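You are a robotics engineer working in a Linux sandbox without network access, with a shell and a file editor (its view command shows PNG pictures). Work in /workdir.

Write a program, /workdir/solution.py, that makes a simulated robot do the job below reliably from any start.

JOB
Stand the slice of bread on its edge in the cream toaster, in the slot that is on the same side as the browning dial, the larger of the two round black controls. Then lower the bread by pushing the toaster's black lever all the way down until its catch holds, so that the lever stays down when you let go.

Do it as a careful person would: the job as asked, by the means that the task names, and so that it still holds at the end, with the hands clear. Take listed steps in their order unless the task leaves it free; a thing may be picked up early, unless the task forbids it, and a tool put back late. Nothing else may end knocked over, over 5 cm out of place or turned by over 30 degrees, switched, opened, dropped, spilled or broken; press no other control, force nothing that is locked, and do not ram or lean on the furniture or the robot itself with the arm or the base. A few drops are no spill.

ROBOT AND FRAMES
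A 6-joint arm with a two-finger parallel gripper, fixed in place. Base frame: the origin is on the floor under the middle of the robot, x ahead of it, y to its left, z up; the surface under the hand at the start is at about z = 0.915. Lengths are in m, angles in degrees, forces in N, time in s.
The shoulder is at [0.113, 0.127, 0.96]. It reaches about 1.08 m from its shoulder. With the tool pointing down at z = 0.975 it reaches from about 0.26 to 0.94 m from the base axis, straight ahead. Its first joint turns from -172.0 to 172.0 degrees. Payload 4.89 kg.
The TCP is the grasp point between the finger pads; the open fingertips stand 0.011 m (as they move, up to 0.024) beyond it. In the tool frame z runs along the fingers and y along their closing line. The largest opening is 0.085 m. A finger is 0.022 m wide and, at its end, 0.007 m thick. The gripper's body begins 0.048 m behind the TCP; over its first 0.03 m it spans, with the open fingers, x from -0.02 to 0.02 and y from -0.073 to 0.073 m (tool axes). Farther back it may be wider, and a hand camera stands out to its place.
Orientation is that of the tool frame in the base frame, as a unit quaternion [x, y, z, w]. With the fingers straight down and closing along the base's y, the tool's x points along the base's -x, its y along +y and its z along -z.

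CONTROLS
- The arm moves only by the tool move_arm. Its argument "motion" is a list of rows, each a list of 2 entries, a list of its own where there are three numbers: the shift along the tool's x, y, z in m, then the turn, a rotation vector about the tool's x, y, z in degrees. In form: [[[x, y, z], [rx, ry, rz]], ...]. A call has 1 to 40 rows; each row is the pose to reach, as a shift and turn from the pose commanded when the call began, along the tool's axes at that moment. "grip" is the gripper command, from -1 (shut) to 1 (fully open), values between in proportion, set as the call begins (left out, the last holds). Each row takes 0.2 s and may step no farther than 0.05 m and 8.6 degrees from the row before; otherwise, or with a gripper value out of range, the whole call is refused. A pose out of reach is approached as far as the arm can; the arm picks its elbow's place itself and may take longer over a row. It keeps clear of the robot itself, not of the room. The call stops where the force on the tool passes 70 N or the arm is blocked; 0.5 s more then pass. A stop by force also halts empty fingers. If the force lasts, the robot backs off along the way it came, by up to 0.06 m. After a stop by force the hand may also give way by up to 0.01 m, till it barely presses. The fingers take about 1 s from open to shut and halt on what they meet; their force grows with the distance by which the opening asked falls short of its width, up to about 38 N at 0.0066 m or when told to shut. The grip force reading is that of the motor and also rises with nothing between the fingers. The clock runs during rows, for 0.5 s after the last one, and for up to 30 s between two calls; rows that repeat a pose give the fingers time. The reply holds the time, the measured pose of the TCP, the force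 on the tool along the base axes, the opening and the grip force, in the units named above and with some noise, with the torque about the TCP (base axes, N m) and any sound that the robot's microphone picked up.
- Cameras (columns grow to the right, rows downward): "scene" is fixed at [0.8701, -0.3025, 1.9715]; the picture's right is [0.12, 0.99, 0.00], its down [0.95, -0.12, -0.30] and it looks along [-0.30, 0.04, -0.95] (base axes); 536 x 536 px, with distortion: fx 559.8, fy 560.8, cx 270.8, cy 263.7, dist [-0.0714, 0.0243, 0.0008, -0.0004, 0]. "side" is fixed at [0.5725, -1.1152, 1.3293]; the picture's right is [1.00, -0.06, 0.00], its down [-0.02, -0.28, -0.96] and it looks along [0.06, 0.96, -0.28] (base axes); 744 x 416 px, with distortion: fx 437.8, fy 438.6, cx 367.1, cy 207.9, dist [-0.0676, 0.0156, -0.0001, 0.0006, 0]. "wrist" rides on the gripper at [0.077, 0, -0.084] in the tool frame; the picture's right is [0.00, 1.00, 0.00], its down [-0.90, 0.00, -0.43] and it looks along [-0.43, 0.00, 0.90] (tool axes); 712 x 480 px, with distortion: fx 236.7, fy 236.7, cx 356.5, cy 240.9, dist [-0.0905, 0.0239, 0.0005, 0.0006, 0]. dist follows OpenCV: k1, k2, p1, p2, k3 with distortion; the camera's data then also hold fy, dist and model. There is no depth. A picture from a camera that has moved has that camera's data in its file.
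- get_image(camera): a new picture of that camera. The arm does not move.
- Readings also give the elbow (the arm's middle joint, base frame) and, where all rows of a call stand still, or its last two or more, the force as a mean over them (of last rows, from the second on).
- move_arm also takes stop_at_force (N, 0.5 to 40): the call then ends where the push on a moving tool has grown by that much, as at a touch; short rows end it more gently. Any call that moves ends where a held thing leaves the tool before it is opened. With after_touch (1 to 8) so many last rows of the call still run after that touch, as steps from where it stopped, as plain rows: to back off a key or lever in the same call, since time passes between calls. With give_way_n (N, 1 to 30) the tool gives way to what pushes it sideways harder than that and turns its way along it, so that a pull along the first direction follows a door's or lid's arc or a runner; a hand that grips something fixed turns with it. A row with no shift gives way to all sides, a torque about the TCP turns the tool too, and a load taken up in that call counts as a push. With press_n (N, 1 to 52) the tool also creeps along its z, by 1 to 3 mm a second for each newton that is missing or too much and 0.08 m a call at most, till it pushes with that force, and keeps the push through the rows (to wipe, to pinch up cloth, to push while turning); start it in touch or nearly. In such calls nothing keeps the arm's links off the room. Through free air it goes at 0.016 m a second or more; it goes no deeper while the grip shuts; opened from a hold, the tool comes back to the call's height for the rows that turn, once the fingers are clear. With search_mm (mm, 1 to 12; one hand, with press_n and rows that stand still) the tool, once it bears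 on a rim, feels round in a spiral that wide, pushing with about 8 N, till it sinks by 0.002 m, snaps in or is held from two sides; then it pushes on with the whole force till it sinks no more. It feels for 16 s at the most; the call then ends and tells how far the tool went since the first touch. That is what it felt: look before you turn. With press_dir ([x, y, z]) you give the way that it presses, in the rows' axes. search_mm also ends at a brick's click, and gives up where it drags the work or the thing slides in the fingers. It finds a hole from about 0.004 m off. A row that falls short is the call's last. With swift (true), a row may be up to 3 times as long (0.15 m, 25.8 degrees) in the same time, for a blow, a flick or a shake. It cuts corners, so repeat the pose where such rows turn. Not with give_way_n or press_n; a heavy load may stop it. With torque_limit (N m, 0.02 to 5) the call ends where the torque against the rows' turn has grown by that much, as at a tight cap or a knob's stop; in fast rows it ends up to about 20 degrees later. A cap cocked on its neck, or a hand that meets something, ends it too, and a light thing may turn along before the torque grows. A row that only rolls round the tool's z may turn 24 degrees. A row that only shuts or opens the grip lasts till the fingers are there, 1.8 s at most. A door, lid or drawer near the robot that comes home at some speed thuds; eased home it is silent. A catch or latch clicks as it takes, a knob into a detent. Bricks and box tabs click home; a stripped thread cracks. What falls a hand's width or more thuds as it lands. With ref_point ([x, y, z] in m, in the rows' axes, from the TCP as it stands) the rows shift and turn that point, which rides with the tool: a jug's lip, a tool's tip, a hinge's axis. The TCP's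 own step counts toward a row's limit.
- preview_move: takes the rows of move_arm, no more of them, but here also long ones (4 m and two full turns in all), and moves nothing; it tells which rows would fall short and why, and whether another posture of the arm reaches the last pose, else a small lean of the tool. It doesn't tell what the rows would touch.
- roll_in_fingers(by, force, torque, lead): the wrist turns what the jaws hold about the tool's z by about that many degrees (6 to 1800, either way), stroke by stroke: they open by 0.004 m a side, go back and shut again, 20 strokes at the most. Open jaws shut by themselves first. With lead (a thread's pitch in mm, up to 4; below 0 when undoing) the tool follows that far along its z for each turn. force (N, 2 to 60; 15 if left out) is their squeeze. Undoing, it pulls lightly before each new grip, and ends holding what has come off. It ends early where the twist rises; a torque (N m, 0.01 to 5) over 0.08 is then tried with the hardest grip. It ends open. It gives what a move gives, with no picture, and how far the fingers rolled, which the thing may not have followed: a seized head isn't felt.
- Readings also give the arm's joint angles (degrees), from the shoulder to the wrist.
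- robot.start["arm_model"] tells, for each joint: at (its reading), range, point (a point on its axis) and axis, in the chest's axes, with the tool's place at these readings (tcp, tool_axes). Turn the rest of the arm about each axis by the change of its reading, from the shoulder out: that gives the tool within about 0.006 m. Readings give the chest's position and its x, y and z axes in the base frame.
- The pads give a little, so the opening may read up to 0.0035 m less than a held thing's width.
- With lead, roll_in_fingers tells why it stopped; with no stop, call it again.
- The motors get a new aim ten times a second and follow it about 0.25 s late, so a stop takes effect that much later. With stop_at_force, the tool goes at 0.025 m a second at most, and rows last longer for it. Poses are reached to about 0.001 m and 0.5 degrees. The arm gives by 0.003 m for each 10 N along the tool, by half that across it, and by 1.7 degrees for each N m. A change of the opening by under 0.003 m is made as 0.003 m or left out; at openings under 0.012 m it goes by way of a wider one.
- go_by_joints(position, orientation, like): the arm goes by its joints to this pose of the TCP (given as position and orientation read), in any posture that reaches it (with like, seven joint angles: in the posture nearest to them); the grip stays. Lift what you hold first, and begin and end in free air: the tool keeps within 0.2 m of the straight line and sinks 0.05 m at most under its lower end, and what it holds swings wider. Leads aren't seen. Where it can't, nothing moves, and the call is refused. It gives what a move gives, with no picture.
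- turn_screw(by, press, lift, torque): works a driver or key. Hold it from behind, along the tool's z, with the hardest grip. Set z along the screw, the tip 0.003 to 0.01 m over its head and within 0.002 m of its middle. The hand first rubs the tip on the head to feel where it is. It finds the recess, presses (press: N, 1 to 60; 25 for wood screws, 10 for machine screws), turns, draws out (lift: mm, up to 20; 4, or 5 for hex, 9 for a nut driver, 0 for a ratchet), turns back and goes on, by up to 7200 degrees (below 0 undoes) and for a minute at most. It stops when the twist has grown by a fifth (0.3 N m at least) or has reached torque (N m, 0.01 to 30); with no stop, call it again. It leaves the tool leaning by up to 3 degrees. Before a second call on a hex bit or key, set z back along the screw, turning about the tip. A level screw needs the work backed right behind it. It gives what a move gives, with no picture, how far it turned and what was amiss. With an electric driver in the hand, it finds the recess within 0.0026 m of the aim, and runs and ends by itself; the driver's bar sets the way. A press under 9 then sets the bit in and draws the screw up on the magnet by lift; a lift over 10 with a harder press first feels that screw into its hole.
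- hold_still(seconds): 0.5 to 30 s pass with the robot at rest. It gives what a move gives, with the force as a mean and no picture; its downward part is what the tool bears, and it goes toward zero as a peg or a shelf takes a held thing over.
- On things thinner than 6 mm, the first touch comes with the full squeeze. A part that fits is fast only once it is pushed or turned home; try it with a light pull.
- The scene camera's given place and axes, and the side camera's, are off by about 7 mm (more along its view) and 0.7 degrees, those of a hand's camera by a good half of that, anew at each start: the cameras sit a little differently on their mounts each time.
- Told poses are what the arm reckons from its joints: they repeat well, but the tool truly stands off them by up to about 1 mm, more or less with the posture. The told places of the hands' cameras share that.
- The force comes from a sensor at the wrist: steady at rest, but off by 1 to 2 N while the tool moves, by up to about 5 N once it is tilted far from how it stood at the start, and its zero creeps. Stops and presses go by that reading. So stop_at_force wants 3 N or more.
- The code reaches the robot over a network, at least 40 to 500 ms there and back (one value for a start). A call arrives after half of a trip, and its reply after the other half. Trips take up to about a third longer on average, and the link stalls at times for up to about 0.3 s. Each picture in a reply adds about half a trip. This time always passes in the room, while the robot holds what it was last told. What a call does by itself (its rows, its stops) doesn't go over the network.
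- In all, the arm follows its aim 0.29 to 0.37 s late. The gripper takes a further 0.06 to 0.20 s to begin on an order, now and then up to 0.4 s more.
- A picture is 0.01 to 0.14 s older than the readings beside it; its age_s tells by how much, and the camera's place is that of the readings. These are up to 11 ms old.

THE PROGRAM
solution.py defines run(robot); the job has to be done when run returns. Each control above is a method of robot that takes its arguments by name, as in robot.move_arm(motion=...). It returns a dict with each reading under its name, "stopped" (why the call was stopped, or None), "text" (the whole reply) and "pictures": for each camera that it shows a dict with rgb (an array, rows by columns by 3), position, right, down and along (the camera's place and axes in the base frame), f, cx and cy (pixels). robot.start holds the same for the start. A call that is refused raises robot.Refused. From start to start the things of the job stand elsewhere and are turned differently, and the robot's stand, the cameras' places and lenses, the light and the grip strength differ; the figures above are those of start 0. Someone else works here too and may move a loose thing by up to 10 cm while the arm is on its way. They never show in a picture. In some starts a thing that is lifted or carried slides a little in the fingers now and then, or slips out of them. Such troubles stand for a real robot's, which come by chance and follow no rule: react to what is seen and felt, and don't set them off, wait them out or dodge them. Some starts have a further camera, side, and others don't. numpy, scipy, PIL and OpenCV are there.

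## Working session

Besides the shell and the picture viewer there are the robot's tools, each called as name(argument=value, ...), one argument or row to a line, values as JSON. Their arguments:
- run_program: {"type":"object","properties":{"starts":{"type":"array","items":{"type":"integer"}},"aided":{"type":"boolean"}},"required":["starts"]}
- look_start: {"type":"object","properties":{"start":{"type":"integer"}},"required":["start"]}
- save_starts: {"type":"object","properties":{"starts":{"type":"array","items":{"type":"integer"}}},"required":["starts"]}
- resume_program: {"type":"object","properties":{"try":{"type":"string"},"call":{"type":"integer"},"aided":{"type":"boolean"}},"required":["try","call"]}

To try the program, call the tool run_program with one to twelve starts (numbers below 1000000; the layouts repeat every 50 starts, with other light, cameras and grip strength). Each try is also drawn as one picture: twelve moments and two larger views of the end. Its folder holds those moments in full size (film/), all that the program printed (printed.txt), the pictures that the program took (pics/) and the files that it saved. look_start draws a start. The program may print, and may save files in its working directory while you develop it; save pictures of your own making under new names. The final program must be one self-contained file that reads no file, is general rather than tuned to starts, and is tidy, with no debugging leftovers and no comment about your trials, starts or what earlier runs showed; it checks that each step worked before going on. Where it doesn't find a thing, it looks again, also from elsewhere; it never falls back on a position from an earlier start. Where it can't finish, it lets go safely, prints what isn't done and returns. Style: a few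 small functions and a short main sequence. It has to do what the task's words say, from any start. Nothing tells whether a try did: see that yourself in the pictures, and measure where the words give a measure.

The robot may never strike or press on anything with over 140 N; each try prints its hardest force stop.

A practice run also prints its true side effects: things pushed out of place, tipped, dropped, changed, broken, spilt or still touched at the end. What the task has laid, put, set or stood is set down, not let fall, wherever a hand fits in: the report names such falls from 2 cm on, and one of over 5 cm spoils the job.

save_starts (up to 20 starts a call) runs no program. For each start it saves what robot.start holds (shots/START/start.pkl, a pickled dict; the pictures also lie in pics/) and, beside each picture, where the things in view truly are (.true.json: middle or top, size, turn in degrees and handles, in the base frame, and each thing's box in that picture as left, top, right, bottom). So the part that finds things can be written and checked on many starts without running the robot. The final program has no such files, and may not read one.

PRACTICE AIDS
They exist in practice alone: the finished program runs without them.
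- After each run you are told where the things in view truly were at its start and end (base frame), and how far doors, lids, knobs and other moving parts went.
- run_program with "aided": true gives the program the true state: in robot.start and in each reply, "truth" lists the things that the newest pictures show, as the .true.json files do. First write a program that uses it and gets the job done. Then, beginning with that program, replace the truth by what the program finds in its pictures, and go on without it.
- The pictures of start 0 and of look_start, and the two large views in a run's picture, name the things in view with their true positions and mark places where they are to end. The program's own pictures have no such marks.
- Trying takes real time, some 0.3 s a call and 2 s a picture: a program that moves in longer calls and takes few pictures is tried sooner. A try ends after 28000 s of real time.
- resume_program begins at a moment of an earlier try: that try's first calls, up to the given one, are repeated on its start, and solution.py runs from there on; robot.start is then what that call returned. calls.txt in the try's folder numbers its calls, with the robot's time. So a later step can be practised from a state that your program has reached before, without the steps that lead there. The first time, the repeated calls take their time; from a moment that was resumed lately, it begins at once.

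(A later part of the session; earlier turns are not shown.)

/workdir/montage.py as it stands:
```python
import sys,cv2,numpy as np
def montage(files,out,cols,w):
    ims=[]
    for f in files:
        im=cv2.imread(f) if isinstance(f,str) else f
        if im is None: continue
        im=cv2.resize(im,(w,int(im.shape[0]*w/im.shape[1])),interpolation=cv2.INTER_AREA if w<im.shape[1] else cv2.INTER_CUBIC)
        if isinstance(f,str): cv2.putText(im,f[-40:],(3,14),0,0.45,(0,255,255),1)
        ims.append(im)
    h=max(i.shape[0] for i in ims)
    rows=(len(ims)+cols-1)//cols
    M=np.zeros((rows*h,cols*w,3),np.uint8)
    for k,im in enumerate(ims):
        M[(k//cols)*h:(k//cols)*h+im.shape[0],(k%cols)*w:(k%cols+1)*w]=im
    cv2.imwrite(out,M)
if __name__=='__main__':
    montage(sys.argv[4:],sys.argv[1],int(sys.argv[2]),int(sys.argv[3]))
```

View /workdir/m1.png

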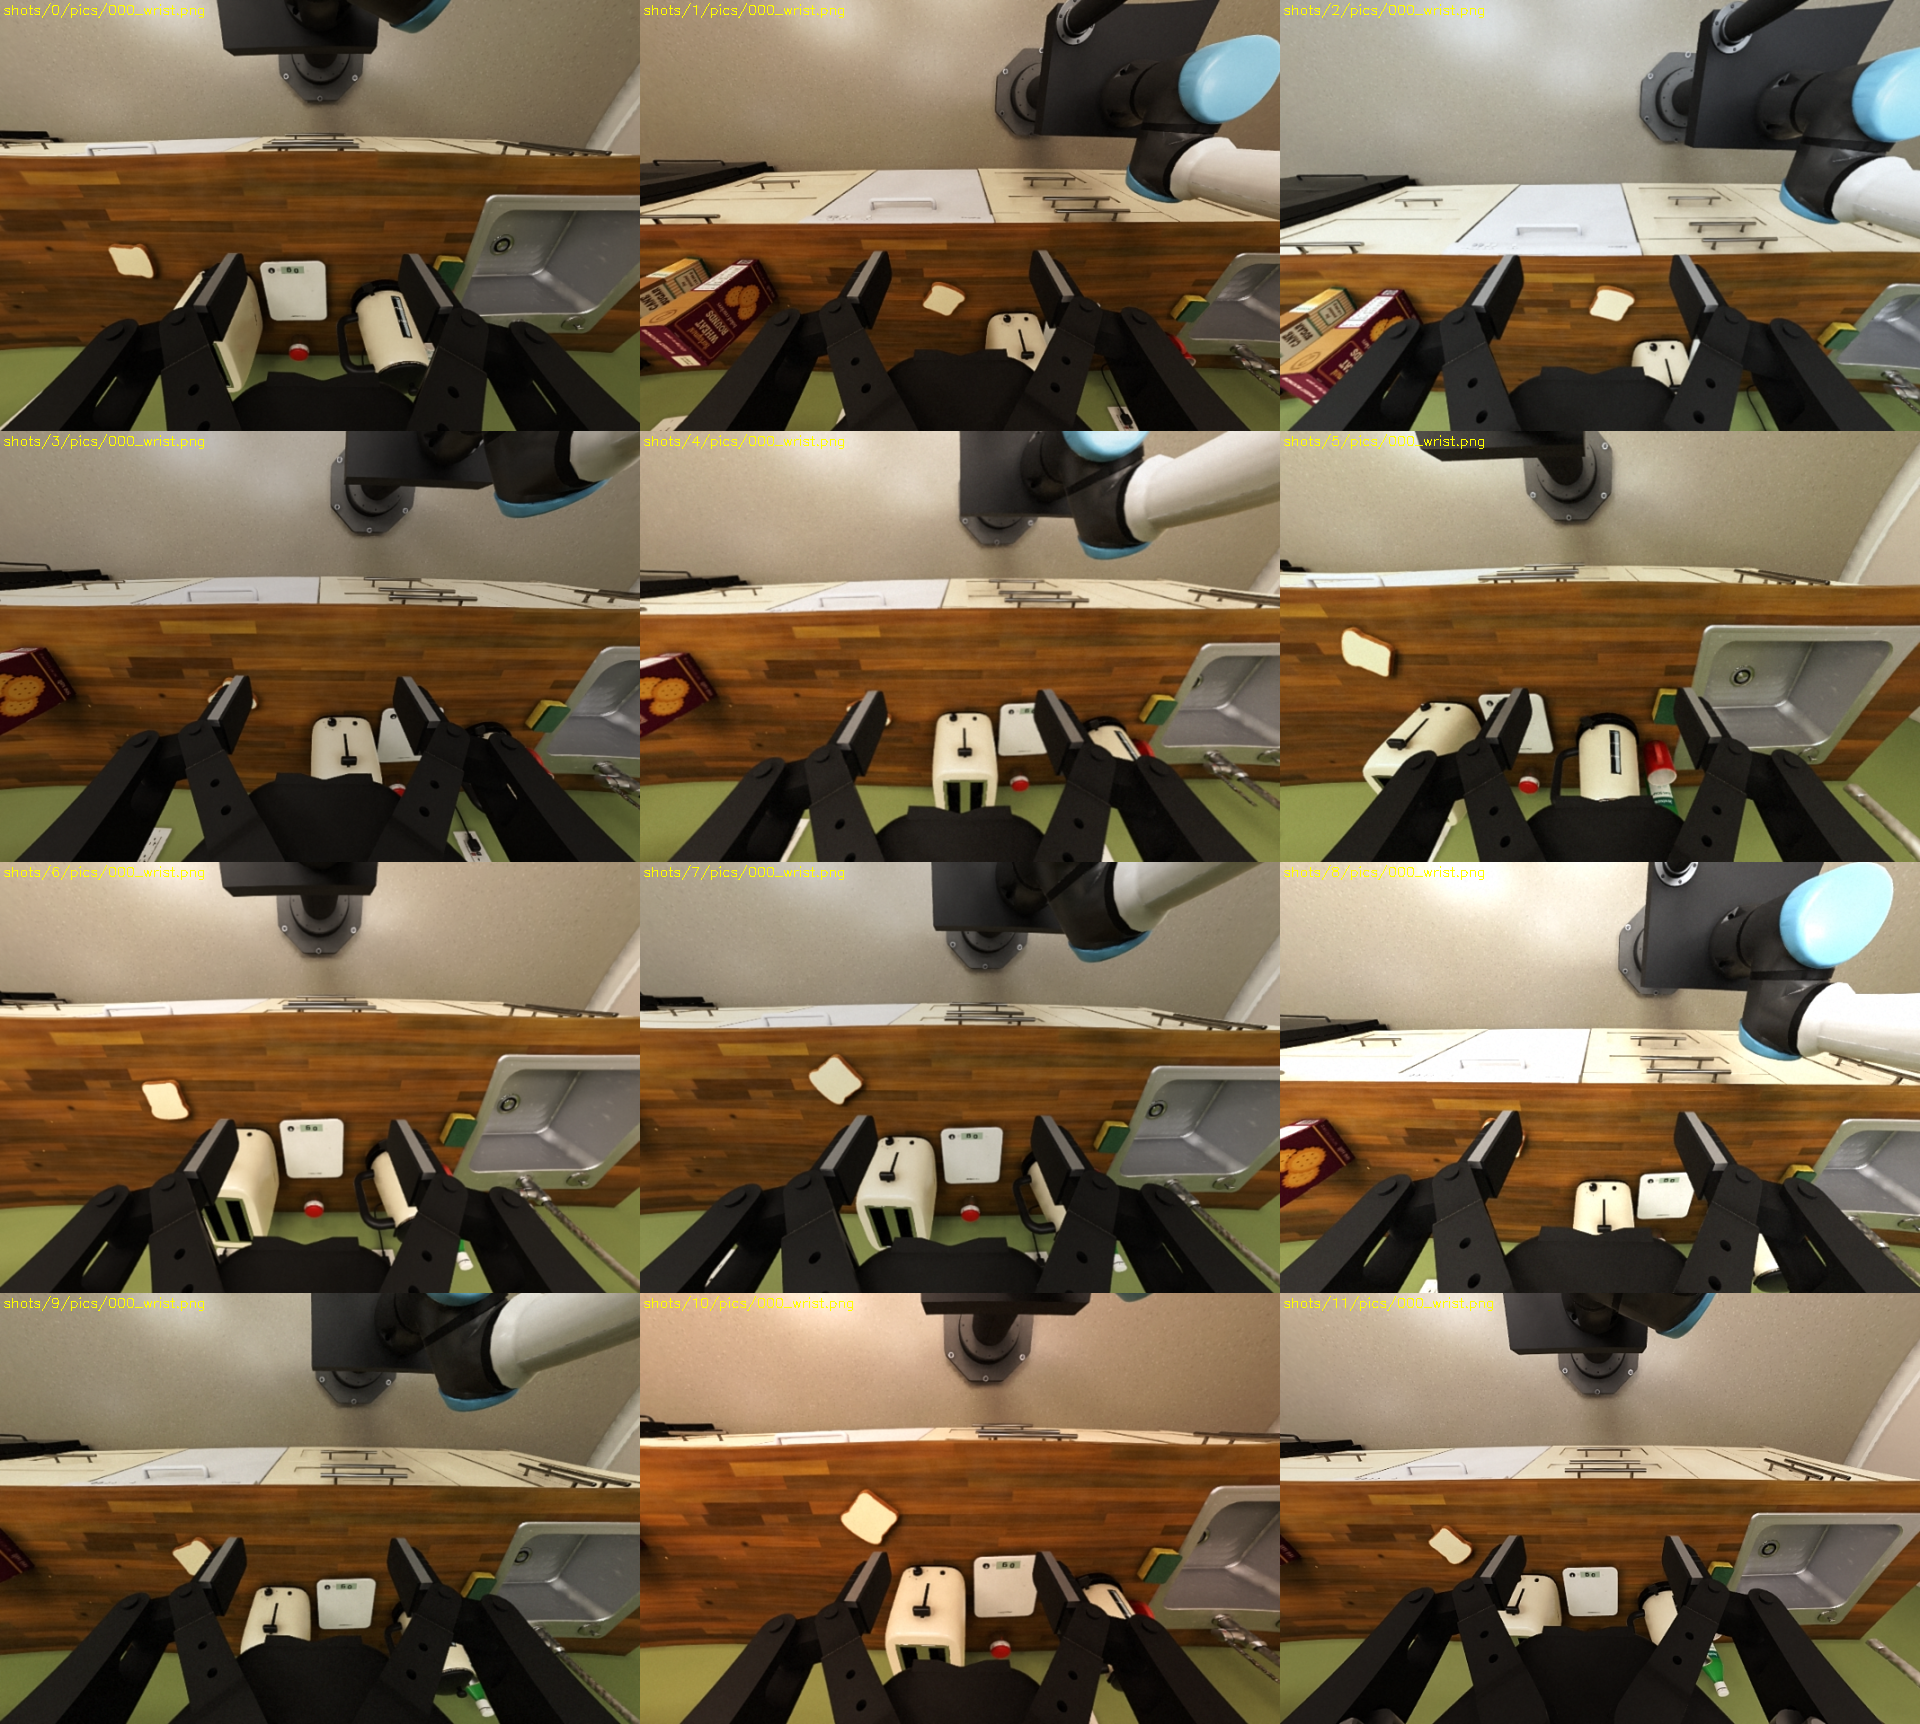

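```bash
cd /workdir; python3 - <<'E'
import pickle,json,numpy as np,glob
for i in [10,19]+list(range(22,30)):
    th={}
    for f in glob.glob(f'shots/{i}/pics/*.true.json'):
        for t in json.load(open(f))['things']: th[t['name']]=t
    print(i)
    for k,v in th.items(): 
        v.pop('box',None); v.pop('corners',None)
        print('   ',v)
E
python3 montage.py m1.png 5 384 $(for i in $(seq 12 29); do echo shots/$i/pics/000_scene.png; done)
```

```text
10
    {'name': 'slice of bread', 'centre': [0.599, -0.346, 0.922], 'top_z': 0.928}
    {'name': 'right toaster slot', 'top': [0.867, -0.238, 1.035], 'size': [0.159, 0.026], 'yaw': 0.0}
    {'name': 'toaster lever', 'centre': [0.836, -0.21, 1.041], 'handles': [[0.717, -0.21, 1.078]], 'moves': 'slides', 'axis': [0.0, 0.0, -1.0], 'now': -0.0, 'shut_open': [0.0, 0.076]}
    {'name': 'toaster cancel button', 'centre': [0.73, -0.18, 0.953], 'handles': [[0.729, -0.18, 0.953]], 'moves': 'slides', 'axis': [1.0, 0.0, 0.0], 'now': -0.0, 'shut_open': [0.0, 0.002]}
    {'name': 'toaster browning dial', 'centre': [0.727, -0.24, 0.953], 'handles': [[0.726, -0.24, 0.953]], 'moves': 'turns', 'axis': [1.0, 0.0, 0.0], 'pivot': [0.733, -0.24, 0.953], 'now': 100.0, 'shut_open': [0.0, 250.0]}
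    {'name': 'kitchen scale tare button', 'centre': [0.726, -0.073, 0.934], 'handles': [[0.726, -0.073, 0.936]], 'moves': 'slides', 'axis': [0.0, 0.0, -1.0], 'now': -0.0, 'shut_open': [0.0, 0.002]}
19
    {'name': 'slice of bread', 'centre': [0.602, -0.532, 0.922], 'top_z': 0.928}
    {'name': 'right toaster slot', 'top': [0.817, -0.288, 1.035], 'size': [0.159, 0.026], 'yaw': 0.0}
    {'name': 'toaster lever', 'centre': [0.786, -0.26, 1.041], 'handles': [[0.667, -0.26, 1.078]], 'moves': 'slides', 'axis': [0.0, 0.0, -1.0], 'now': -0.0, 'shut_open': [0.0, 0.076]}
    {'name': 'toaster browning dial', 'centre': [0.677, -0.29, 0.953], 'handles': [[0.676, -0.29, 0.953]], 'moves': 'turns', 'axis': [1.0, 0.0, 0.0], 'pivot': [0.683, -0.29, 0.953], 'now': 100.0, 'shut_open': [0.0, 250.0]}
    {'name': 'toaster cancel button', 'centre': [0.68, -0.23, 0.953], 'handles': [[0.679, -0.23, 0.953]], 'moves': 'slides', 'axis': [1.0, 0.0, 0.0], 'now': -0.0, 'shut_open': [0.0, 0.002]}
22
    {'name': 'slice of bread', 'centre': [0.745, -0.513, 0.922], 'top_z': 0.928}
    {'name': 'toaster lever', 'centre': [0.836, -0.26, 1.041], 'handles': [[0.717, -0.26, 1.078]], 'moves': 'slides', 'axis': [0.0, 0.0, -1.0], 'now': -0.0, 'shut_open': [0.0, 0.076]}
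23
    {'name': 'slice of bread', 'centre': [0.71, -0.588, 0.922], 'top_z': 0.928}
    {'name': 'right toaster slot', 'top': [0.817, -0.338, 1.035], 'size': [0.159, 0.026], 'yaw': 0.0}
    {'name': 'toaster lever', 'centre': [0.786, -0.31, 1.041], 'handles': [[0.667, -0.31, 1.078]], 'moves': 'slides', 'axis': [0.0, 0.0, -1.0], 'now': -0.0, 'shut_open': [0.0, 0.076]}
24
    {'name': 'slice of bread', 'centre': [0.645, -0.474, 0.922], 'top_z': 0.928}
    {'name': 'right toaster slot', 'top': [0.817, -0.238, 1.035], 'size': [0.159, 0.026], 'yaw': 0.0}
    {'name': 'toaster lever', 'centre': [0.786, -0.21, 1.041], 'handles': [[0.667, -0.21, 1.078]], 'moves': 'slides', 'axis': [0.0, 0.0, -1.0], 'now': -0.0, 'shut_open': [0.0, 0.076]}
25
    {'name': 'slice of bread', 'centre': [0.726, -0.551, 0.922], 'top_z': 0.928}
    {'name': 'right toaster slot', 'top': [0.867, -0.288, 1.035], 'size': [0.159, 0.026], 'yaw': 0.0}
    {'name': 'toaster lever', 'centre': [0.836, -0.26, 1.041], 'handles': [[0.717, -0.26, 1.078]], 'moves': 'slides', 'axis': [0.0, 0.0, -1.0], 'now': -0.0, 'shut_open': [0.0, 0.076]}
26
    {'name': 'slice of bread', 'centre': [0.625, -0.529, 0.922], 'top_z': 0.928}
    {'name': 'right toaster slot', 'top': [0.817, -0.288, 1.035], 'size': [0.159, 0.026], 'yaw': 0.0}
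    {'name': 'toaster lever', 'centre': [0.786, -0.26, 1.041], 'handles': [[0.667, -0.26, 1.078]], 'moves': 'slides', 'axis': [0.0, 0.0, -1.0], 'now': -0.0, 'shut_open': [0.0, 0.076]}
27
    {'name': 'slice of bread', 'centre': [0.498, -0.486, 0.922], 'top_z': 0.928}
    {'name': 'right toaster slot', 'top': [0.817, -0.288, 1.035], 'size': [0.159, 0.026], 'yaw': 0.0}
    {'name': 'toaster lever', 'centre': [0.786, -0.26, 1.041], 'handles': [[0.667, -0.26, 1.078]], 'moves': 'slides', 'axis': [0.0, 0.0, -1.0], 'now': -0.0, 'shut_open': [0.0, 0.076]}
28
    {'name': 'slice of bread', 'centre': [0.599, -0.462, 0.922], 'top_z': 0.928}
    {'name': 'right toaster slot', 'top': [0.917, -0.338, 1.035], 'size': [0.159, 0.026], 'yaw': 0.0}
    {'name': 'toaster lever', 'centre': [0.886, -0.31, 1.041], 'handles': [[0.767, -0.31, 1.078]], 'moves': 'slides', 'axis': [0.0, 0.0, -1.0], 'now': -0.0, 'shut_open': [0.0, 0.076]}
29
    {'name': 'slice of bread', 'centre': [0.632, -0.555, 0.922], 'top_z': 0.928}
    {'name': 'right toaster slot', 'top': [0.867, -0.288, 1.035], 'size': [0.159, 0.026], 'yaw': 0.0}
    {'name': 'toaster lever', 'centre': [0.836, -0.26, 1.041], 'handles': [[0.717, -0.26, 1.078]], 'moves': 'slides', 'axis': [0.0, 0.0, -1.0], 'now': -0.0, 'shut_open': [0.0, 0.076]}
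```

View /workdir/m1.png

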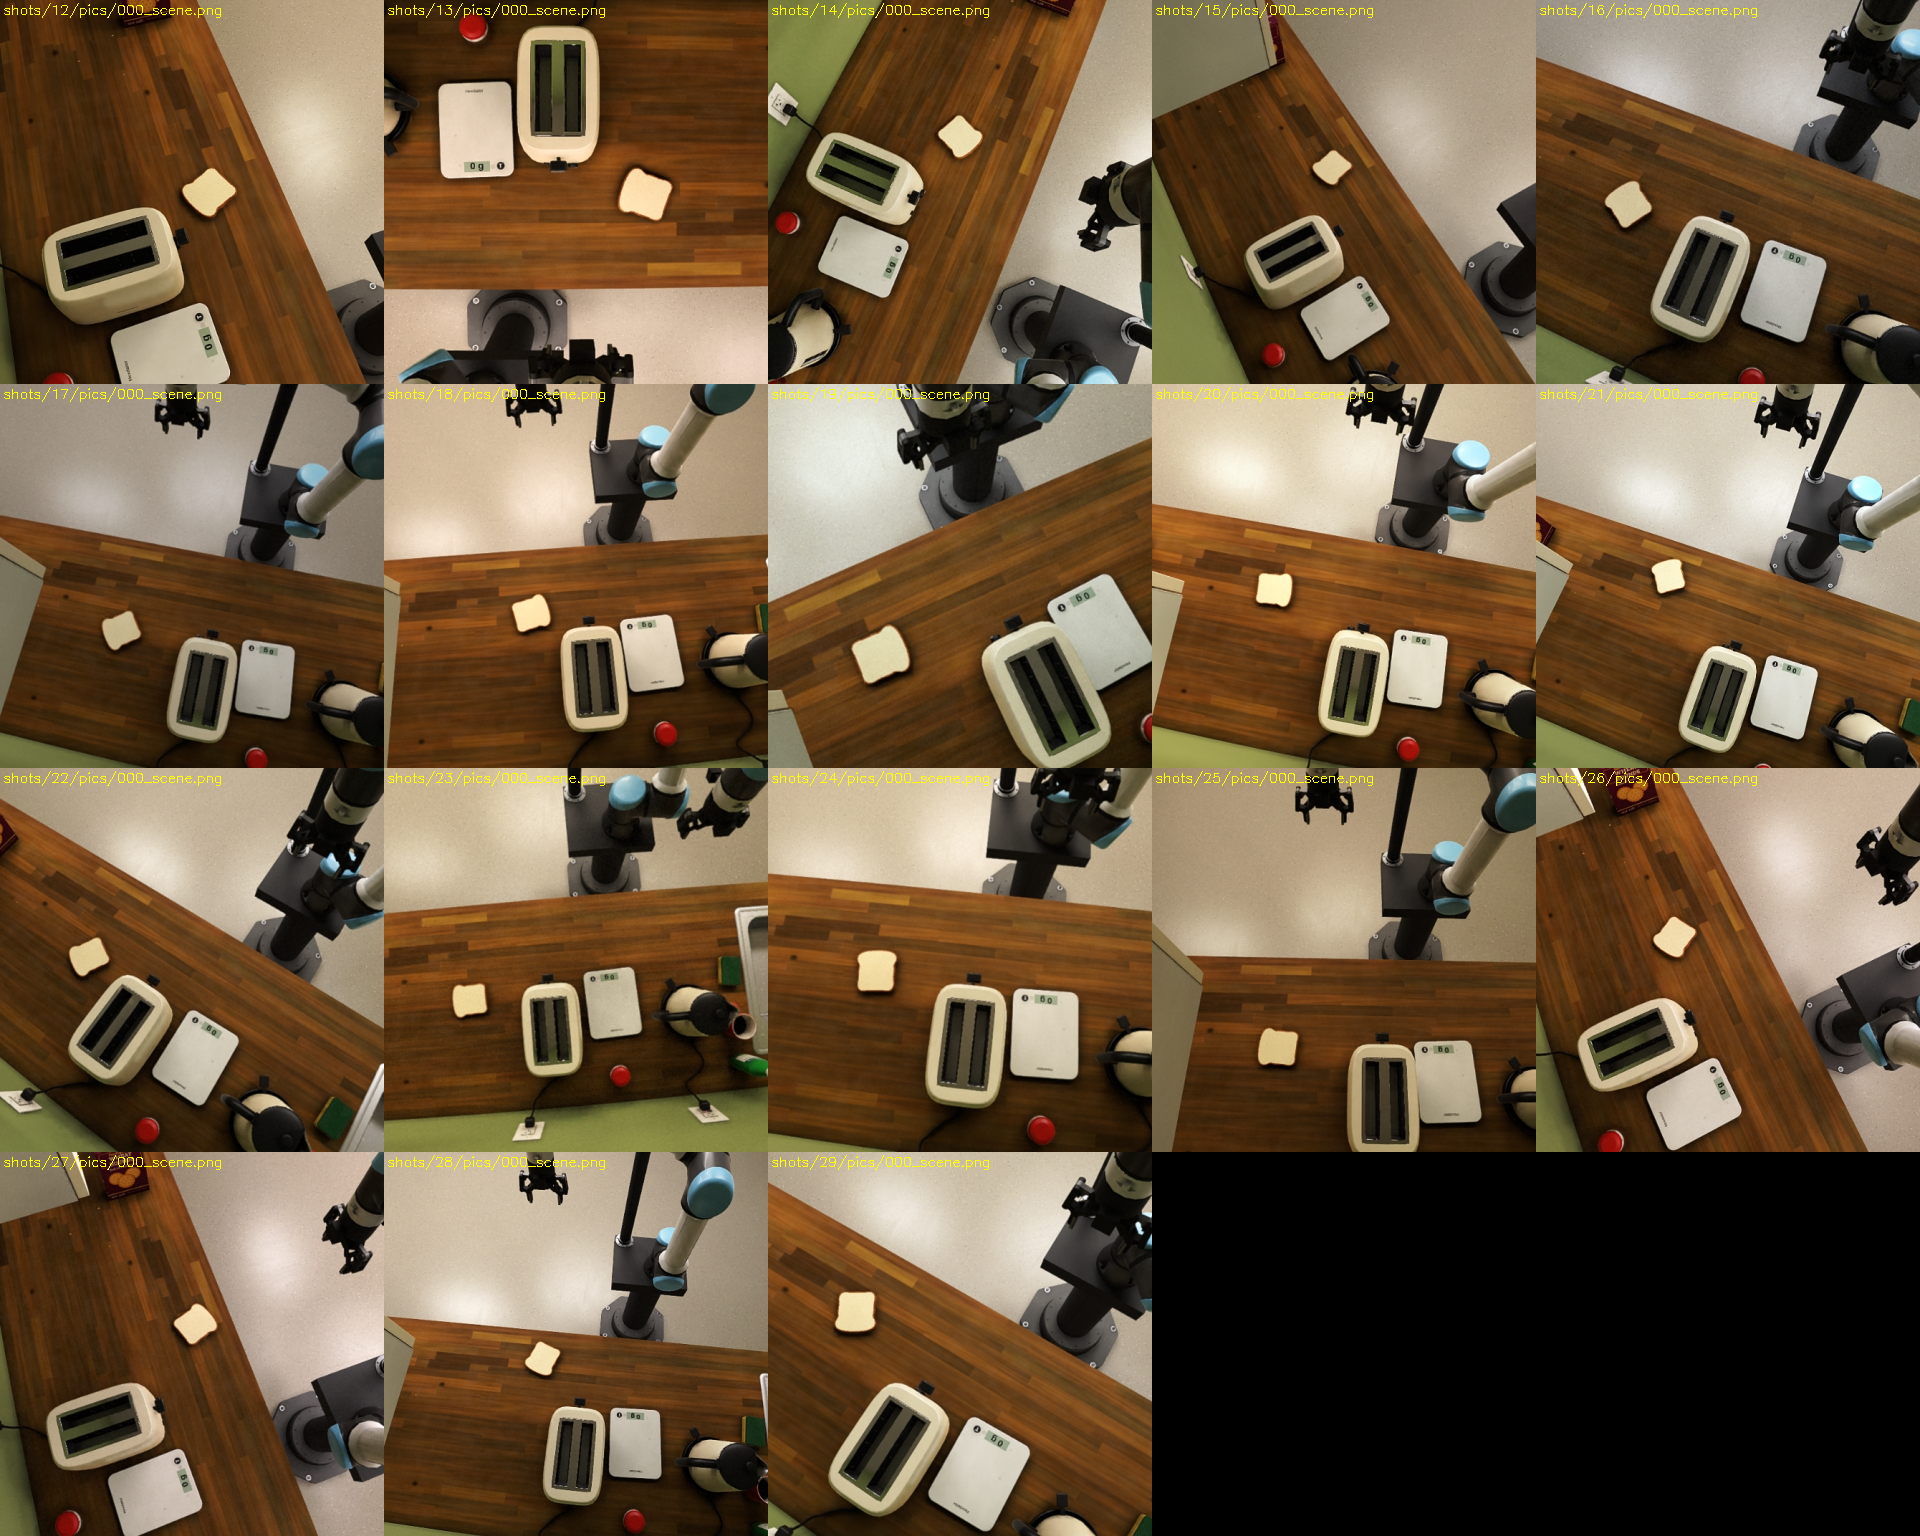

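```bash
cd /workdir; cat > kin.py <<'E'
import pickle,numpy as np
from scipy.spatial.transform import Rotation as Rot, Slerp
np.set_printoptions(precision=3,suppress=True,linewidth=200)
d=pickle.load(open('/workdir/shots/0/start.pkl','rb'))
M=d['arm_model']; IDX=[0,1,3,4,5,6]
AT=np.array(M['at'])[IDX]; PT=np.array(M['point'])[IDX]+[0,0,0.96]; AX=np.array(M['axis'])[IDX]; RG=np.array(M['range'])[IDX]
AX/=np.linalg.norm(AX,axis=1)[:,None]
T0=np.array(M['tcp'])+[0,0,0.96]; R0=Rot.from_matrix(np.array(M['tool_axes']).T).as_matrix()
def fk(q,full=False):
    R=np.eye(3); t=np.zeros(3); pts=[];axs=[]
    for i in range(6):
        pts.append(R@PT[i]+t); axs.append(R@AX[i])
        r=Rot.from_rotvec(AX[i]*np.radians(q[i]-AT[i])).as_matrix()
        t=t+R@(PT[i]-r@PT[i]); R=R@r
    if full: return R@T0+t,R@R0,np.array(pts),np.array(axs)
    return R@T0+t,R@R0
def ik(p,R,q):
    q=np.array(q,float)
    for it in range(60):
        P,Q,pts,axs=fk(q,True)
        e=np.r_[p-P,0.3*Rot.from_matrix(R@Q.T).as_rotvec()]
        if np.linalg.norm(e)<1e-5: break
        J=np.r_[np.cross(axs,P-pts).T,0.3*axs.T]
        dq=np.degrees(J.T@np.linalg.solve(J@J.T+1e-5*np.eye(6),e))
        q=np.clip(q+dq/max(1,abs(dq).max()/10),RG[:,0],RG[:,1])
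    return q,np.linalg.norm(e)
def follow(q,p,R,n=20,verbose=False):
    p0,Rs=fk(q); s=Slerp([0,1],Rot.from_matrix([Rs,R])); worst=0;step=0
    for u in np.linspace(0,1,n+1)[1:]:
        q2,e=ik(p0+(np.array(p)-p0)*u,s(u).as_matrix(),q); worst=max(worst,e); step=max(step,abs(q2-q).max()); q=q2
        if verbose: print('    ',q.round(0),round(e,4))
    return q,round(worst,4),round(step,1)
def frame(z,x):
    z=np.array(z,float);z/=np.linalg.norm(z);x=np.array(x,float);x-=z*(x@z);x/=np.linalg.norm(x)
    return np.c_[x,np.cross(z,x),z]
E
cat > k1.py <<'E'
from kin import *
c=lambda a:np.cos(np.radians(a)); s=lambda a:np.sin(np.radians(a))
for a in (25,35,45):
  for ex,sx,sy in ((0.38,0.817,-0.238),(0.48,0.917,-0.338)):
    for by in (-0.3,-0.45,-0.6):
        q,_,_=follow(AT,[ex,by,1.1],frame([0,0,-1],[-1,0,0]))
        Rg=frame([c(a),-s(a),0],[-s(a),-c(a),0])
        r1=follow(q,[ex-0.08,by+0.05,1.05],Rg)
        r2=follow(r1[0],[ex-0.04,by,0.922],Rg)
        pts=fk(r2[0],True)[2]
        r3=follow(r2[0],[ex+0.1,by,1.05],Rg)
        Ri=frame([s(a),0,-c(a)],[1,0,0])
        r4=follow(r3[0],[ex+0.15,by,1.15],Ri)
        r5=follow(r4[0],[sx-0.02,sy,1.24],Ri)
        r6=follow(r5[0],[sx-0.02,sy,1.14],Ri)
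        print(a,ex,by);print('  grasp',r1,r2,'w1',pts[3],'w2',pts[4]);print('  ',r3,r4);print('  ',r5,r6)
E
python3 k1.py
```

```text
25 0.38 -0.3
  grasp (array([-145.963,  -47.78 ,  151.883,   14.202,   30.955, -175.   ]), np.float64(0.4969), np.float64(37.9)) (array([-113.543,   70.661,  150.934,  273.   ,    1.418,  -94.294]), np.float64(0.3826), np.float64(156.4)) w1 [ 0.01  -0.132  0.807] w2 [ 0.127 -0.183  0.807]
   (array([-72.995,  27.09 , 144.964, 262.051,  42.009, -90.001]), np.float64(0.1142), np.float64(20.5)) (array([ -55.6  ,   -4.228,  100.066,  110.601,   69.594, -175.   ]), np.float64(0.3033), np.float64(14.7))
   (array([ -31.952,   26.281,   51.709,   99.577,   77.079, -175.   ]), np.float64(0.1805), np.float64(3.7)) (array([ -31.952,   25.091,   68.162,  114.84 ,   77.079, -175.   ]), np.float64(0.1805), np.float64(1.0))
25 0.38 -0.45
  grasp (array([-112.726,   27.757,  142.17 ,  259.864,    2.278,  -90.062]), np.float64(0.0), np.float64(36.6)) (array([-102.428,   53.319,  128.776,  272.086,   12.575,  -90.008]), np.float64(0.0), np.float64(1.5)) w1 [-0.003 -0.32   0.822] w2 [ 0.121 -0.348  0.822]
   (array([-79.521,  33.44 , 124.98 , 248.416,  35.483, -90.002]), np.float64(0.0), np.float64(1.3)) (array([ -64.069,   10.386,   83.794,  105.709,   67.663, -175.   ]), np.float64(0.3497), np.float64(14.5))
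   (array([ -31.952,   26.281,   51.709,   99.577,   77.079, -175.   ]), np.float64(0.1805), np.float64(3.0)) (array([ -31.952,   25.091,   68.162,  114.84 ,   77.079, -175.   ]), np.float64(0.1805), np.float64(1.0))
25 0.38 -0.6
  grasp (array([-104.764,   36.59 ,  117.011,  243.591,   10.239,  -90.008]), np.float64(0.0), np.float64(16.6)) (array([-98.561,  56.788, 104.224, 251.004,  16.442, -90.006]), np.float64(0.0), np.float64(1.0)) w1 [-0.005 -0.479  0.822] w2 [ 0.121 -0.498  0.822]
   (array([-82.511,  43.345, 101.112, 234.453,  32.493, -90.002]), np.float64(0.0), np.float64(1.0)) (array([ -69.469,   28.179,   59.092,   96.564,   66.684, -175.   ]), np.float64(0.3798), np.float64(14.9))
   (array([ -31.952,   26.281,   51.709,   99.577,   77.079, -175.   ]), np.float64(0.1805), np.float64(2.3)) (array([ -31.952,   25.091,   68.162,  114.84 ,   77.079, -175.   ]), np.float64(0.1805), np.float64(1.0))
25 0.48 -0.3
  grasp (array([-95.415,  27.549, 161.462, 273.   ,  19.588, -90.012]), np.float64(0.0342), np.float64(16.3)) (array([-82.655,  59.469, 144.528, 273.   ,  32.346, -90.009]), np.float64(0.1252), np.float64(2.3)) w1 [ 0.093 -0.204  0.818] w2 [ 0.219 -0.188  0.818]
   (array([-55.203,  30.899, 131.941, 252.838,  59.801, -90.   ]), np.float64(0.0), np.float64(1.8)) (array([ -46.624,    7.357,   88.876,  113.991,   72.113, -175.   ]), np.float64(0.2555), np.float64(10.5))
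   (array([ -31.672,   67.211,    2.   ,   63.055,   85.797, -175.   ]), np.float64(0.3422), np.float64(17.0)) (array([ -34.239,   49.236,   28.099,   98.416,   76.246, -175.   ]), np.float64(0.192), np.float64(5.5))
25 0.48 -0.45
  grasp (array([-92.605,  28.821, 138.355, 257.17 ,  22.398, -90.004]), np.float64(0.0), np.float64(11.3)) (array([-85.689,  53.344, 124.045, 267.385,  29.314, -90.002]), np.float64(0.0), np.float64(1.4)) w1 [ 0.094 -0.357  0.822] w2 [ 0.221 -0.348  0.822]
   (array([-66.108,  37.409, 115.015, 242.421,  48.895, -90.001]), np.float64(0.0), np.float64(1.3)) (array([ -55.803,   20.192,   71.97 ,  106.85 ,   69.542, -175.   ]), np.float64(0.3044), np.float64(11.0))
   (array([ -31.672,   67.211,    2.   ,   63.056,   85.797, -175.   ]), np.float64(0.3422), np.float64(11.1)) (array([ -34.239,   49.236,   28.099,   98.416,   76.246, -175.   ]), np.float64(0.192), np.float64(5.5))
25 0.48 -0.6
  grasp (array([-91.724,  37.699, 114.314, 242.007,  23.279, -90.004]), np.float64(0.0), np.float64(9.7)) (array([-86.964,  57.865, 100.328, 248.188,  28.039, -90.003]), np.float64(0.0), np.float64(1.0)) w1 [ 0.094 -0.504  0.822] w2 [ 0.221 -0.498  0.822]
   (array([-72.196,  47.203,  92.423, 229.624,  42.808, -90.001]), np.float64(0.0), np.float64(1.0)) (array([ -62.203,   38.239,   43.789,   94.299,   68.047, -175.   ]), np.float64(0.3393), np.float64(11.9))
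   (array([ -31.672,   67.208,    2.   ,   63.059,   85.798, -175.   ]), np.float64(0.3422), np.float64(8.1)) (array([ -34.239,   49.236,   28.099,   98.416,   76.246, -175.   ]), np.float64(0.192), np.float64(5.5))
35 0.38 -0.3
  grasp (array([-157.541,  -65.601,  154.089,   -0.946,   32.971, -175.   ]), np.float64(0.4955), np.float64(73.5)) (array([-124.816,  -95.   ,  164.   ,  119.478,    0.117, -148.896]), np.float64(0.2548), np.float64(30.9)) w1 [0.099 0.043 1.064] w2 [ 0.203 -0.029  1.064]
   (array([ -65.329,  -10.879,  136.351,   35.479,  -59.669, -175.   ]), np.float64(0.544), np.float64(104.3)) (array([-59.634,  17.664,  69.629, -66.   , -60.337, -54.42 ]), np.float64(0.0478), np.float64(7.4))
   (array([-33.755,  73.618,   2.   , -66.   , -71.399, -28.588]), np.float64(0.3412), np.float64(14.2)) (array([-33.739,  66.933,   2.   , -66.   , -71.413, -28.628]), np.float64(0.1883), np.float64(2.7))
35 0.38 -0.45
  grasp (array([-111.373,   26.522,  147.886,  264.403,   13.629,  -90.004]), np.float64(0.0), np.float64(16.6)) (array([-99.906,  53.885, 133.617, 273.   ,  25.097, -90.006]), np.float64(0.0261), np.float64(1.7)) w1 [ 0.017 -0.289  0.822] w2 [ 0.142 -0.311  0.822]
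   (array([-75.065,  32.225, 128.228, 250.45 ,  49.938, -90.   ]), np.float64(0.0), np.float64(1.3)) (array([ -67.517,    7.882,   90.698,  113.576,   57.996, -175.   ]), np.float64(0.357), np.float64(11.9))
   (array([ -33.707,   21.043,   64.367,  115.631,   71.442, -175.   ]), np.float64(0.1762), np.float64(2.4)) (array([ -33.707,   21.691,   78.129,  130.042,   71.442, -175.   ]), np.float64(0.1762), np.float64(0.8))
35 0.38 -0.6
  grasp (array([-103.131,   34.209,  122.981,  247.185,   21.873,  -90.004]), np.float64(0.0), np.float64(11.0)) (array([-96.581,  55.386, 109.988, 255.369,  28.422, -90.003]), np.float64(0.0), np.float64(1.1)) w1 [ 0.016 -0.447  0.822] w2 [ 0.142 -0.461  0.822]
   (array([-79.509,  41.335, 105.731, 237.063,  45.495, -90.001]), np.float64(0.0), np.float64(1.0)) (array([ -72.373,   25.459,   66.897,  104.335,   56.86 , -175.   ]), np.float64(0.3864), np.float64(12.5))
   (array([ -33.707,   21.043,   64.367,  115.631,   71.442, -175.   ]), np.float64(0.1762), np.float64(2.1)) (array([ -33.707,   21.691,   78.129,  130.042,   71.442, -175.   ]), np.float64(0.1762), np.float64(0.8))
35 0.48 -0.3
  grasp (array([-86.19 ,  29.467, 164.   , 273.   ,  38.813, -90.006]), np.float64(0.0641), np.float64(15.8)) (array([-75.061,  62.428, 147.794, 273.   ,  49.941, -90.005]), np.float64(0.1741), np.float64(2.5)) w1 [ 0.113 -0.171  0.818] w2 [ 0.236 -0.139  0.818]
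   (array([-48.48 ,  30.901, 131.937, 252.835,  76.524, -89.999]), np.float64(0.0), np.float64(2.2)) (array([ -49.602,    4.381,   96.902,  125.695,   64.102, -175.   ]), np.float64(0.2561), np.float64(9.1))
   (array([ -35.778,   46.954,   22.301,   98.855,   70.409, -175.   ]), np.float64(0.1861), np.float64(8.2)) (array([ -35.778,   42.187,   45.757,  117.544,   70.409, -175.   ]), np.float64(0.1861), np.float64(1.9))
35 0.48 -0.45
  grasp (array([-88.326,  27.707, 142.366, 260.07 ,  36.677, -90.001]), np.float64(0.0), np.float64(10.0)) (array([-81.552,  53.284, 127.619, 270.9  ,  43.451, -90.001]), np.float64(0.0), np.float64(1.5)) w1 [ 0.116 -0.33   0.822] w2 [ 0.242 -0.311  0.822]
   (array([-61.471,  36.55 , 117.109, 243.657,  63.532, -90.   ]), np.float64(0.0), np.float64(1.4)) (array([ -58.634,   17.273,   80.306,  117.607,   60.677, -175.   ]), np.float64(0.3055), np.float64(9.7))
   (array([ -35.778,   46.954,   22.301,   98.855,   70.409, -175.   ]), np.float64(0.1861), np.float64(6.7)) (array([ -35.778,   42.187,   45.757,  117.544,   70.409, -175.   ]), np.float64(0.1861), np.float64(1.9))
35 0.48 -0.6
  grasp (array([-88.933,  35.666, 119.294, 244.957,  36.071, -90.002]), np.float64(0.0), np.float64(8.4)) (array([-84.182,  56.525, 105.233, 251.754,  40.821, -90.001]), np.float64(0.0), np.float64(1.1)) w1 [ 0.115 -0.474  0.822] w2 [ 0.242 -0.461  0.822]
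   (array([-68.891,  45.515,  96.201, 231.713,  56.112, -90.   ]), np.float64(0.0), np.float64(1.1)) (array([ -64.742,   34.213,   54.576,  105.429,   58.752, -175.   ]), np.float64(0.3406), np.float64(10.5))
   (array([ -35.778,   46.954,   22.301,   98.855,   70.409, -175.   ]), np.float64(0.1861), np.float64(5.0)) (array([ -35.778,   42.187,   45.757,  117.544,   70.409, -175.   ]), np.float64(0.1861), np.float64(1.9))
45 0.38 -0.3
  grasp (array([-135.508,  -95.   ,  160.543,   41.421,    0.099, -175.   ]), np.float64(0.1795), np.float64(91.0)) (array([-134.411,  -95.   ,  164.   ,   29.019,   -0.172, -175.   ]), np.float64(0.2504), np.float64(0.9)) w1 [0.105 0.036 1.064] w2 [ 0.196 -0.053  1.064]
   (array([-170.   ,  -95.   ,  129.939,  -53.27 ,   48.639, -175.   ]), np.float64(0.508), np.float64(56.9)) (array([-170.   ,  -85.171,   92.215,  -32.566,  113.393,  -25.633]), np.float64(0.4115), np.float64(11.3))
   (array([-170.   ,  -41.064,    2.   ,  -66.   ,   98.915,  -15.198]), np.float64(0.3473), np.float64(26.0)) (array([-170.   ,  -76.785,   43.935,  -66.   ,   96.71 ,   -9.811]), np.float64(0.2875), np.float64(9.2))
45 0.38 -0.45
  grasp (array([-107.372,   26.005,  152.314,  268.314,   27.631,  -90.003]), np.float64(0.0), np.float64(13.1)) (array([-95.278,  54.892, 137.191, 273.   ,  39.724, -90.003]), np.float64(0.0558), np.float64(1.9)) w1 [ 0.043 -0.265  0.821] w2 [ 0.169 -0.277  0.821]
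   (array([-69.272,  31.718, 129.621, 251.338,  65.731, -90.   ]), np.float64(0.0), np.float64(1.4)) (array([ -70.766,    6.406,   97.222,  121.872,   48.114, -175.   ]), np.float64(0.3599), np.float64(11.0))
   (array([ -35.417,   17.803,   74.617,  131.6  ,   65.811, -175.   ]), np.float64(0.1659), np.float64(2.1)) (array([ -35.417,   20.045,   86.426,  145.651,   65.811, -175.   ]), np.float64(0.1659), np.float64(0.7))
45 0.38 -0.6
  grasp (array([-100.072,   32.407,  127.732,  250.135,   34.931,  -90.002]), np.float64(0.0), np.float64(9.2)) (array([-93.394,  54.506, 114.37 , 258.873,  41.609, -90.001]), np.float64(0.0), np.float64(1.2)) w1 [ 0.042 -0.421  0.822] w2 [ 0.169 -0.429  0.822]
   (array([-75.56 ,  40.099, 108.611, 238.707,  59.443, -90.   ]), np.float64(0.0), np.float64(1.1)) (array([ -75.049,   23.807,   73.9  ,  112.185,   46.905, -175.   ]), np.float64(0.389), np.float64(11.4))
   (array([ -35.417,   17.803,   74.617,  131.6  ,   65.811, -175.   ]), np.float64(0.1659), np.float64(2.2)) (array([ -35.417,   20.045,   86.426,  145.651,   65.811, -175.   ]), np.float64(0.1659), np.float64(0.7))
45 0.48 -0.3
  grasp (array([-71.023,  28.233, 162.599, 273.   ,  63.98 , -90.001]), np.float64(0.0524), np.float64(14.4)) (array([-64.778,  62.387, 148.2  , 273.   ,  70.226, -90.001]), np.float64(0.1876), np.float64(2.4)) w1 [ 0.142 -0.157  0.819] w2 [ 0.257 -0.103  0.819]
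   (array([-41.401,  31.607, 129.931, 251.536,  93.602, -89.999]), np.float64(0.0), np.float64(2.3)) (array([ -52.517,    2.789,  104.301,  138.416,   55.87 , -175.   ]), np.float64(0.2496), np.float64(8.6))
   (array([ -37.249,   39.276,   41.922,  119.719,   64.662, -175.   ]), np.float64(0.1742), np.float64(5.0)) (array([ -37.249,   38.864,   57.277,  134.662,   64.662, -175.   ]), np.float64(0.1742), np.float64(1.0))
45 0.48 -0.45
  grasp (array([-81.699,  27.19 , 144.506, 261.694,  53.303, -90.   ]), np.float64(0.0), np.float64(10.0)) (array([-75.797,  53.356, 129.482, 272.836,  59.207, -90.   ]), np.float64(0.0), np.float64(1.6)) w1 [ 0.146 -0.31   0.822] w2 [ 0.269 -0.279  0.822]
   (array([-56.104,  36.48 , 117.28 , 243.758,  78.899, -89.999]), np.float64(0.0), np.float64(1.5)) (array([ -61.319,   15.677,   87.773,  129.094,   51.66 , -175.   ]), np.float64(0.2998), np.float64(9.2))
   (array([ -37.249,   39.276,   41.922,  119.719,   64.662, -175.   ]), np.float64(0.1742), np.float64(3.9)) (array([ -37.249,   38.864,   57.277,  134.662,   64.662, -175.   ]), np.float64(0.1742), np.float64(1.0))
45 0.48 -0.6
  grasp (array([-84.833,  34.308, 122.727, 247.032,  50.169, -90.   ]), np.float64(0.0), np.float64(8.3)) (array([-80.355,  55.724, 108.498, 254.219,  54.648, -90.   ]), np.float64(0.0), np.float64(1.1)) w1 [ 0.144 -0.45   0.822] w2 [ 0.269 -0.429  0.822]
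   (array([-64.907,  44.702,  98.034, 232.733,  70.096, -89.999]), np.float64(0.0), np.float64(1.1)) (array([ -67.101,   31.874,   63.382,  116.526,   49.354, -175.   ]), np.float64(0.3358), np.float64(9.8))
   (array([ -37.249,   39.276,   41.922,  119.719,   64.662, -175.   ]), np.float64(0.1742), np.float64(2.8)) (array([ -37.249,   38.864,   57.277,  134.662,   64.662, -175.   ]), np.float64(0.1742), np.float64(1.0))
```

```bash
cd /workdir; cat > lib0.py <<'E'
import pickle, numpy as np, cv2
from scipy.spatial.transform import Rotation as Rot
np.set_printoptions(precision=4,suppress=True,linewidth=200)
c=lambda a:np.cos(np.radians(a)); s=lambda a:np.sin(np.radians(a))
def frame(z,x):
    z=np.array(z,float);z/=np.linalg.norm(z);x=np.array(x,float);x-=z*(x@z);x/=np.linalg.norm(x)
    return Rot.from_matrix(np.c_[x,np.cross(z,x),z])
def down(yaw=0,tilt=0):
    return Rot.from_euler('z',yaw,degrees=True)*frame([s(tilt),0,-c(tilt)],[-c(tilt),0,-s(tilt)])
class Arm:
    def __init__(a,robot):
        a.r=robot; a.n=0; a.take(robot.start)
    def take(a,rep):
        a.last=rep; a.p=np.array(rep['position']); a.R=Rot.from_quat(rep['orientation']); return rep
    def go(a,p=None,R=None,step=0.04,hold=0,**kw):
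        p=a.p if p is None else np.array(p,float); R=a.R if R is None else R
        d=a.R.inv().apply(p-a.p); r=(a.R.inv()*R).as_rotvec(degrees=True)
        n=int(max(1,np.ceil(np.linalg.norm(d)/step),np.ceil(np.linalg.norm(r)/8)))
        rows=[[list(d*u),list(r*u)] for u in list(np.linspace(0,1,n+1)[1:])+[1]*hold]
        rep=a.take(a.r.move_arm(motion=rows,**kw))
        print('go t=%.1f'%rep['t'],a.p,'err mm',((a.p-p)*1000).round(1),(a.R*R.inv()).as_rotvec(degrees=True).round(2),'F',rep['contact_force'],'gap',rep['finger_gap'],rep['gripper_force'],'q',np.round(rep['joint angles']),rep['stopped'],rep.get('sound',''))
        return rep
    def snap(a,name,cam='wrist'):
        rep=a.r.get_image(camera=cam); pic=rep['pictures'][cam]
        pickle.dump(dict(pic=pic,p=a.p,q=a.R.as_quat(),truth=rep.get('truth')),open(name+'.pkl','wb'))
        return rep
E
cat lib0.py > solution.py; cat >> solution.py <<'E'
def run(robot):
    a=Arm(robot)
    print(robot.start['truth'])
    th={t['name']:t for t in robot.start['truth']}
    b=np.array(th['slice of bread']['centre']); L=np.array(th['toaster lever']['handles'][0])
    rep=a.go([L[0]-0.15,L[1],1.12],down(0,30)); print(rep['text'],list(rep),list(rep['pictures']))
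    rep=a.snap('front'); print(rep['text'],list(rep))
    a.go([L[0]-0.05,L[1],1.26],down(0,20)); a.snap('top1')
    a.go([L[0]+0.10,L[1],1.20],down(0,10)); a.snap('top2')
    a.go([L[0]+0.02,L[1],1.22],down(-90,0)); a.snap('top3')
    a.go([L[0]+0.10,L[1],1.20],down(-180,-35)); a.snap('top4')
    a.go([L[0]-0.05,L[1],1.20],down(-180,-35)); a.snap('top5')
    a.go([b[0],b[1],1.15],down(-90,0)); a.snap('b0')
    a.go([b[0],b[1],1.05],down(0,0)); a.snap('b1')
    a.go([b[0]+0.04,b[1],1.0],down(0,0)); a.snap('b2')
    a.go([0.45,b[1],1.05],down(0,0),grip=-1); a.snap('e1')
    a.go([0.35,b[1],1.05],down(0,0),grip=-0.7); a.snap('e2')
    a.go([0.30,-0.55,1.05],frame([c(35),-s(35),0],[-s(35),-c(35),0]),grip=0); a.snap('e3'); a.snap('e3s','side')
E
```

```text
(no output)
```

run_program(
  starts=[0],
  aided=true,
)

```text
start 0: the program ran to its end; ended at 30 s after 25 calls; force stops 0; side effects: toaster lever was not taken as far as it goes; picture: runs/003_start0/film.png
truly, at the start (base frame, m): slice of bread middle [0.664, -0.519, 0.922]; right toaster slot top [0.817, -0.288, 1.035], turned 0.0 degrees; toaster lever middle [0.786, -0.26, 1.041], slid to -0.0 (shut 0.0, open 0.076)
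truly, at the end (base frame, m): slice of bread middle [0.664, -0.519, 0.922]; right toaster slot top [0.817, -0.288, 1.035], turned 0.0 degrees; toaster lever middle [0.786, -0.26, 1.041], slid to -0.0 (shut 0.0, open 0.076); dishwasher heat dry button middle [0.398, -0.717, 0.803], slid to -0.0 (shut 0.0, open 0.002); dishwasher normal button middle [0.398, -0.781, 0.803], slid to -0.0 (shut 0.0, open 0.002); dishwasher quick button middle [0.398, -0.803, 0.803], slid to -0.0 (shut 0.0, open 0.002); dishwasher start button middle [0.398, -0.826, 0.803], slid to -0.0 (shut 0.0, open 0.002); dishwasher cancel button middle [0.398, -0.846, 0.803], slid to -0.0 (shut 0.0, open 0.002)
truly, parts that move: toaster lever slides from 0 (shut) to 76 (open) mm: -0 at the start, -0 to -0 on the way, -0 at the end; toaster browning dial turns from 0 (shut) to 250 (open) degrees: 100 at the start, 100 to 100 on the way, 100 at the end; kitchen scale tare button slides from 0 (shut) to 2 (open) mm: -0 at the start, -0 to -0 on the way, -0 at the end; left top drawer slides from 0 (shut) to 480 (open) mm: 0 at the start, 0 to 0 on the way, 0 at the end; toaster cancel button slides from 0 (shut) to 2 (open) mm: -0 at the start, -0 to -0 on the way, -0 at the end; dial turns from 0 (shut) to 355 (open) degrees: 0 at the start, 0 to 0 on the way, 0 at the end; kettle lid turns from 0 (shut) to 82 (open) degrees: -0 at the start, -0 to -0 on the way, -0 at the end; dishwasher heat dry button slides from 0 (shut) to 2 (open) mm: -0 at the start, -0 to -0 on the way, -0 at the end
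. -52.] None 
t: 2.5
position: [0.5168, -0.2602, 1.1203]
orientation: [0.002, 0.966, 0.003, 0.257]
contact_force: [0.9, -0.9, 0.2]
torque: [0.06, 0.15, 0.0]
finger_gap: 0.0851
gripper_force: 0.0
joint angles: [-56.1, -10.2, 0.0, 111.7, 119.0, 65.5, -52.2]
elbow: [0.024, 0.0661, 1.3779]
joints allow a turn about the tool's z of: [220.0, -120.0]
chest position: [0.0002, 0.0, 0.9599]
chest axes: [[1.0, -0.0001, -0.0001], [0.0001, 1.0, 0.0001], [0.0001, -0.0001, 1.0]] ['stopped', 'text', 't', 'position', 'orientation', 'contact_force', 'torque', 'finger_gap', 'gripper_force', 'joint angles', 'elbow', "joints allow a turn about the tool's z of", 'chest position', 'chest axes', 'truth', 'pictures'] []
taken ['stopped', 'text', 'taken', 'truth', 'pictures']
go t=4.7 [ 0.6166 -0.2583  1.2597] err mm [-0.4  1.7 -0.3] [-0.42 -0.28  0.39] F [0.3, -0.2, 0.0] gap 0.0851 0.1 q [-43.   6.   0.  73.  94.  76. -42.] None 
go t=6.5 [ 0.7669 -0.2601  1.1995] err mm [-0.1 -0.1 -0.5] [ 0.02  0.13 -0.23] F [0.1, -0.4, 0.1] gap 0.0851 0.0 q [-32.  32.   0.  43.  83.  85. -32.] None 
go t=9.7 [ 0.6874 -0.2612  1.2203] err mm [ 0.4 -1.2  0.3] [ 0.16  0.   -0.16] F [0.7, 0.2, 0.6] gap 0.0851 0.1 q [-34.  27.   0.  44.  71.  90.  56.] None 
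go t=12.9 [ 0.7665 -0.2594  1.2008] err mm [-0.5  0.6  0.8] [ 0.04 -0.02  0.25] F [0.8, -1.0, -0.1] gap 0.0851 0.0 q [-37.  18.   0.  74. 121.  70. 148.] None 
go t=14.5 [ 0.6171 -0.26    1.1989] err mm [ 0.1  0.  -1.1] [-0.15 -0.28 -0.29] F [0.8, -1.0, -0.3] gap 0.0851 0.1 q [-48.  -1.   0.  96. 120.  65. 138.] None 
go t=17.8 [ 0.6649 -0.518   1.1507] err mm [0.9 1.  0.7] [-0.    0.16  0.08] F [0.0, 0.7, 0.0] gap 0.0851 0.1 q [-50.  51.   0.  14.  65.  90.  40.] None 
go t=21.0 [ 0.6643 -0.52    1.0495] err mm [ 0.3 -1.  -0.5] [0.11 0.23 0.11] F [0.5, 0.1, 1.5] gap 0.0851 0.1 q [-50.  44.   0.  42.  86.  90. -50.] None 
go t=22.2 [ 0.7038 -0.5188  1.001 ] err mm [-0.2  0.2  1. ] [-0.46 -0.11 -0.11] F [-0.1, 0.4, 0.5] gap 0.0851 0.0 q [-48.  49.   0.  40.  90.  90. -48.] None 
go t=24.4 [ 0.4496 -0.5195  1.049 ] err mm [-0.4 -0.5 -1. ] [ 0.11 -0.23  0.11] F [0.4, 0.1, 0.6] gap 0.0 30.5 q [-65.  20.   0.  79. 100.  90. -65.] None 
go t=25.9 [ 0.3505 -0.5193  1.0506] err mm [ 0.5 -0.3  0.6] [0.11 0.11 0.11] F [0.2, 0.2, 0.6] gap 0.0129 0.0 q [-74.  13.   0.  89. 102.  90. -74.] None 
go t=29.4 [ 0.2996 -0.5495  1.0499] err mm [-0.4  0.5 -0.1] [ 0.03  0.29 -0.2 ] F [3.4, -0.2, 0.3] gap 0.0429 0.0 q [-103.   34.    0.  123.  247.   22.  -91.] None
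```

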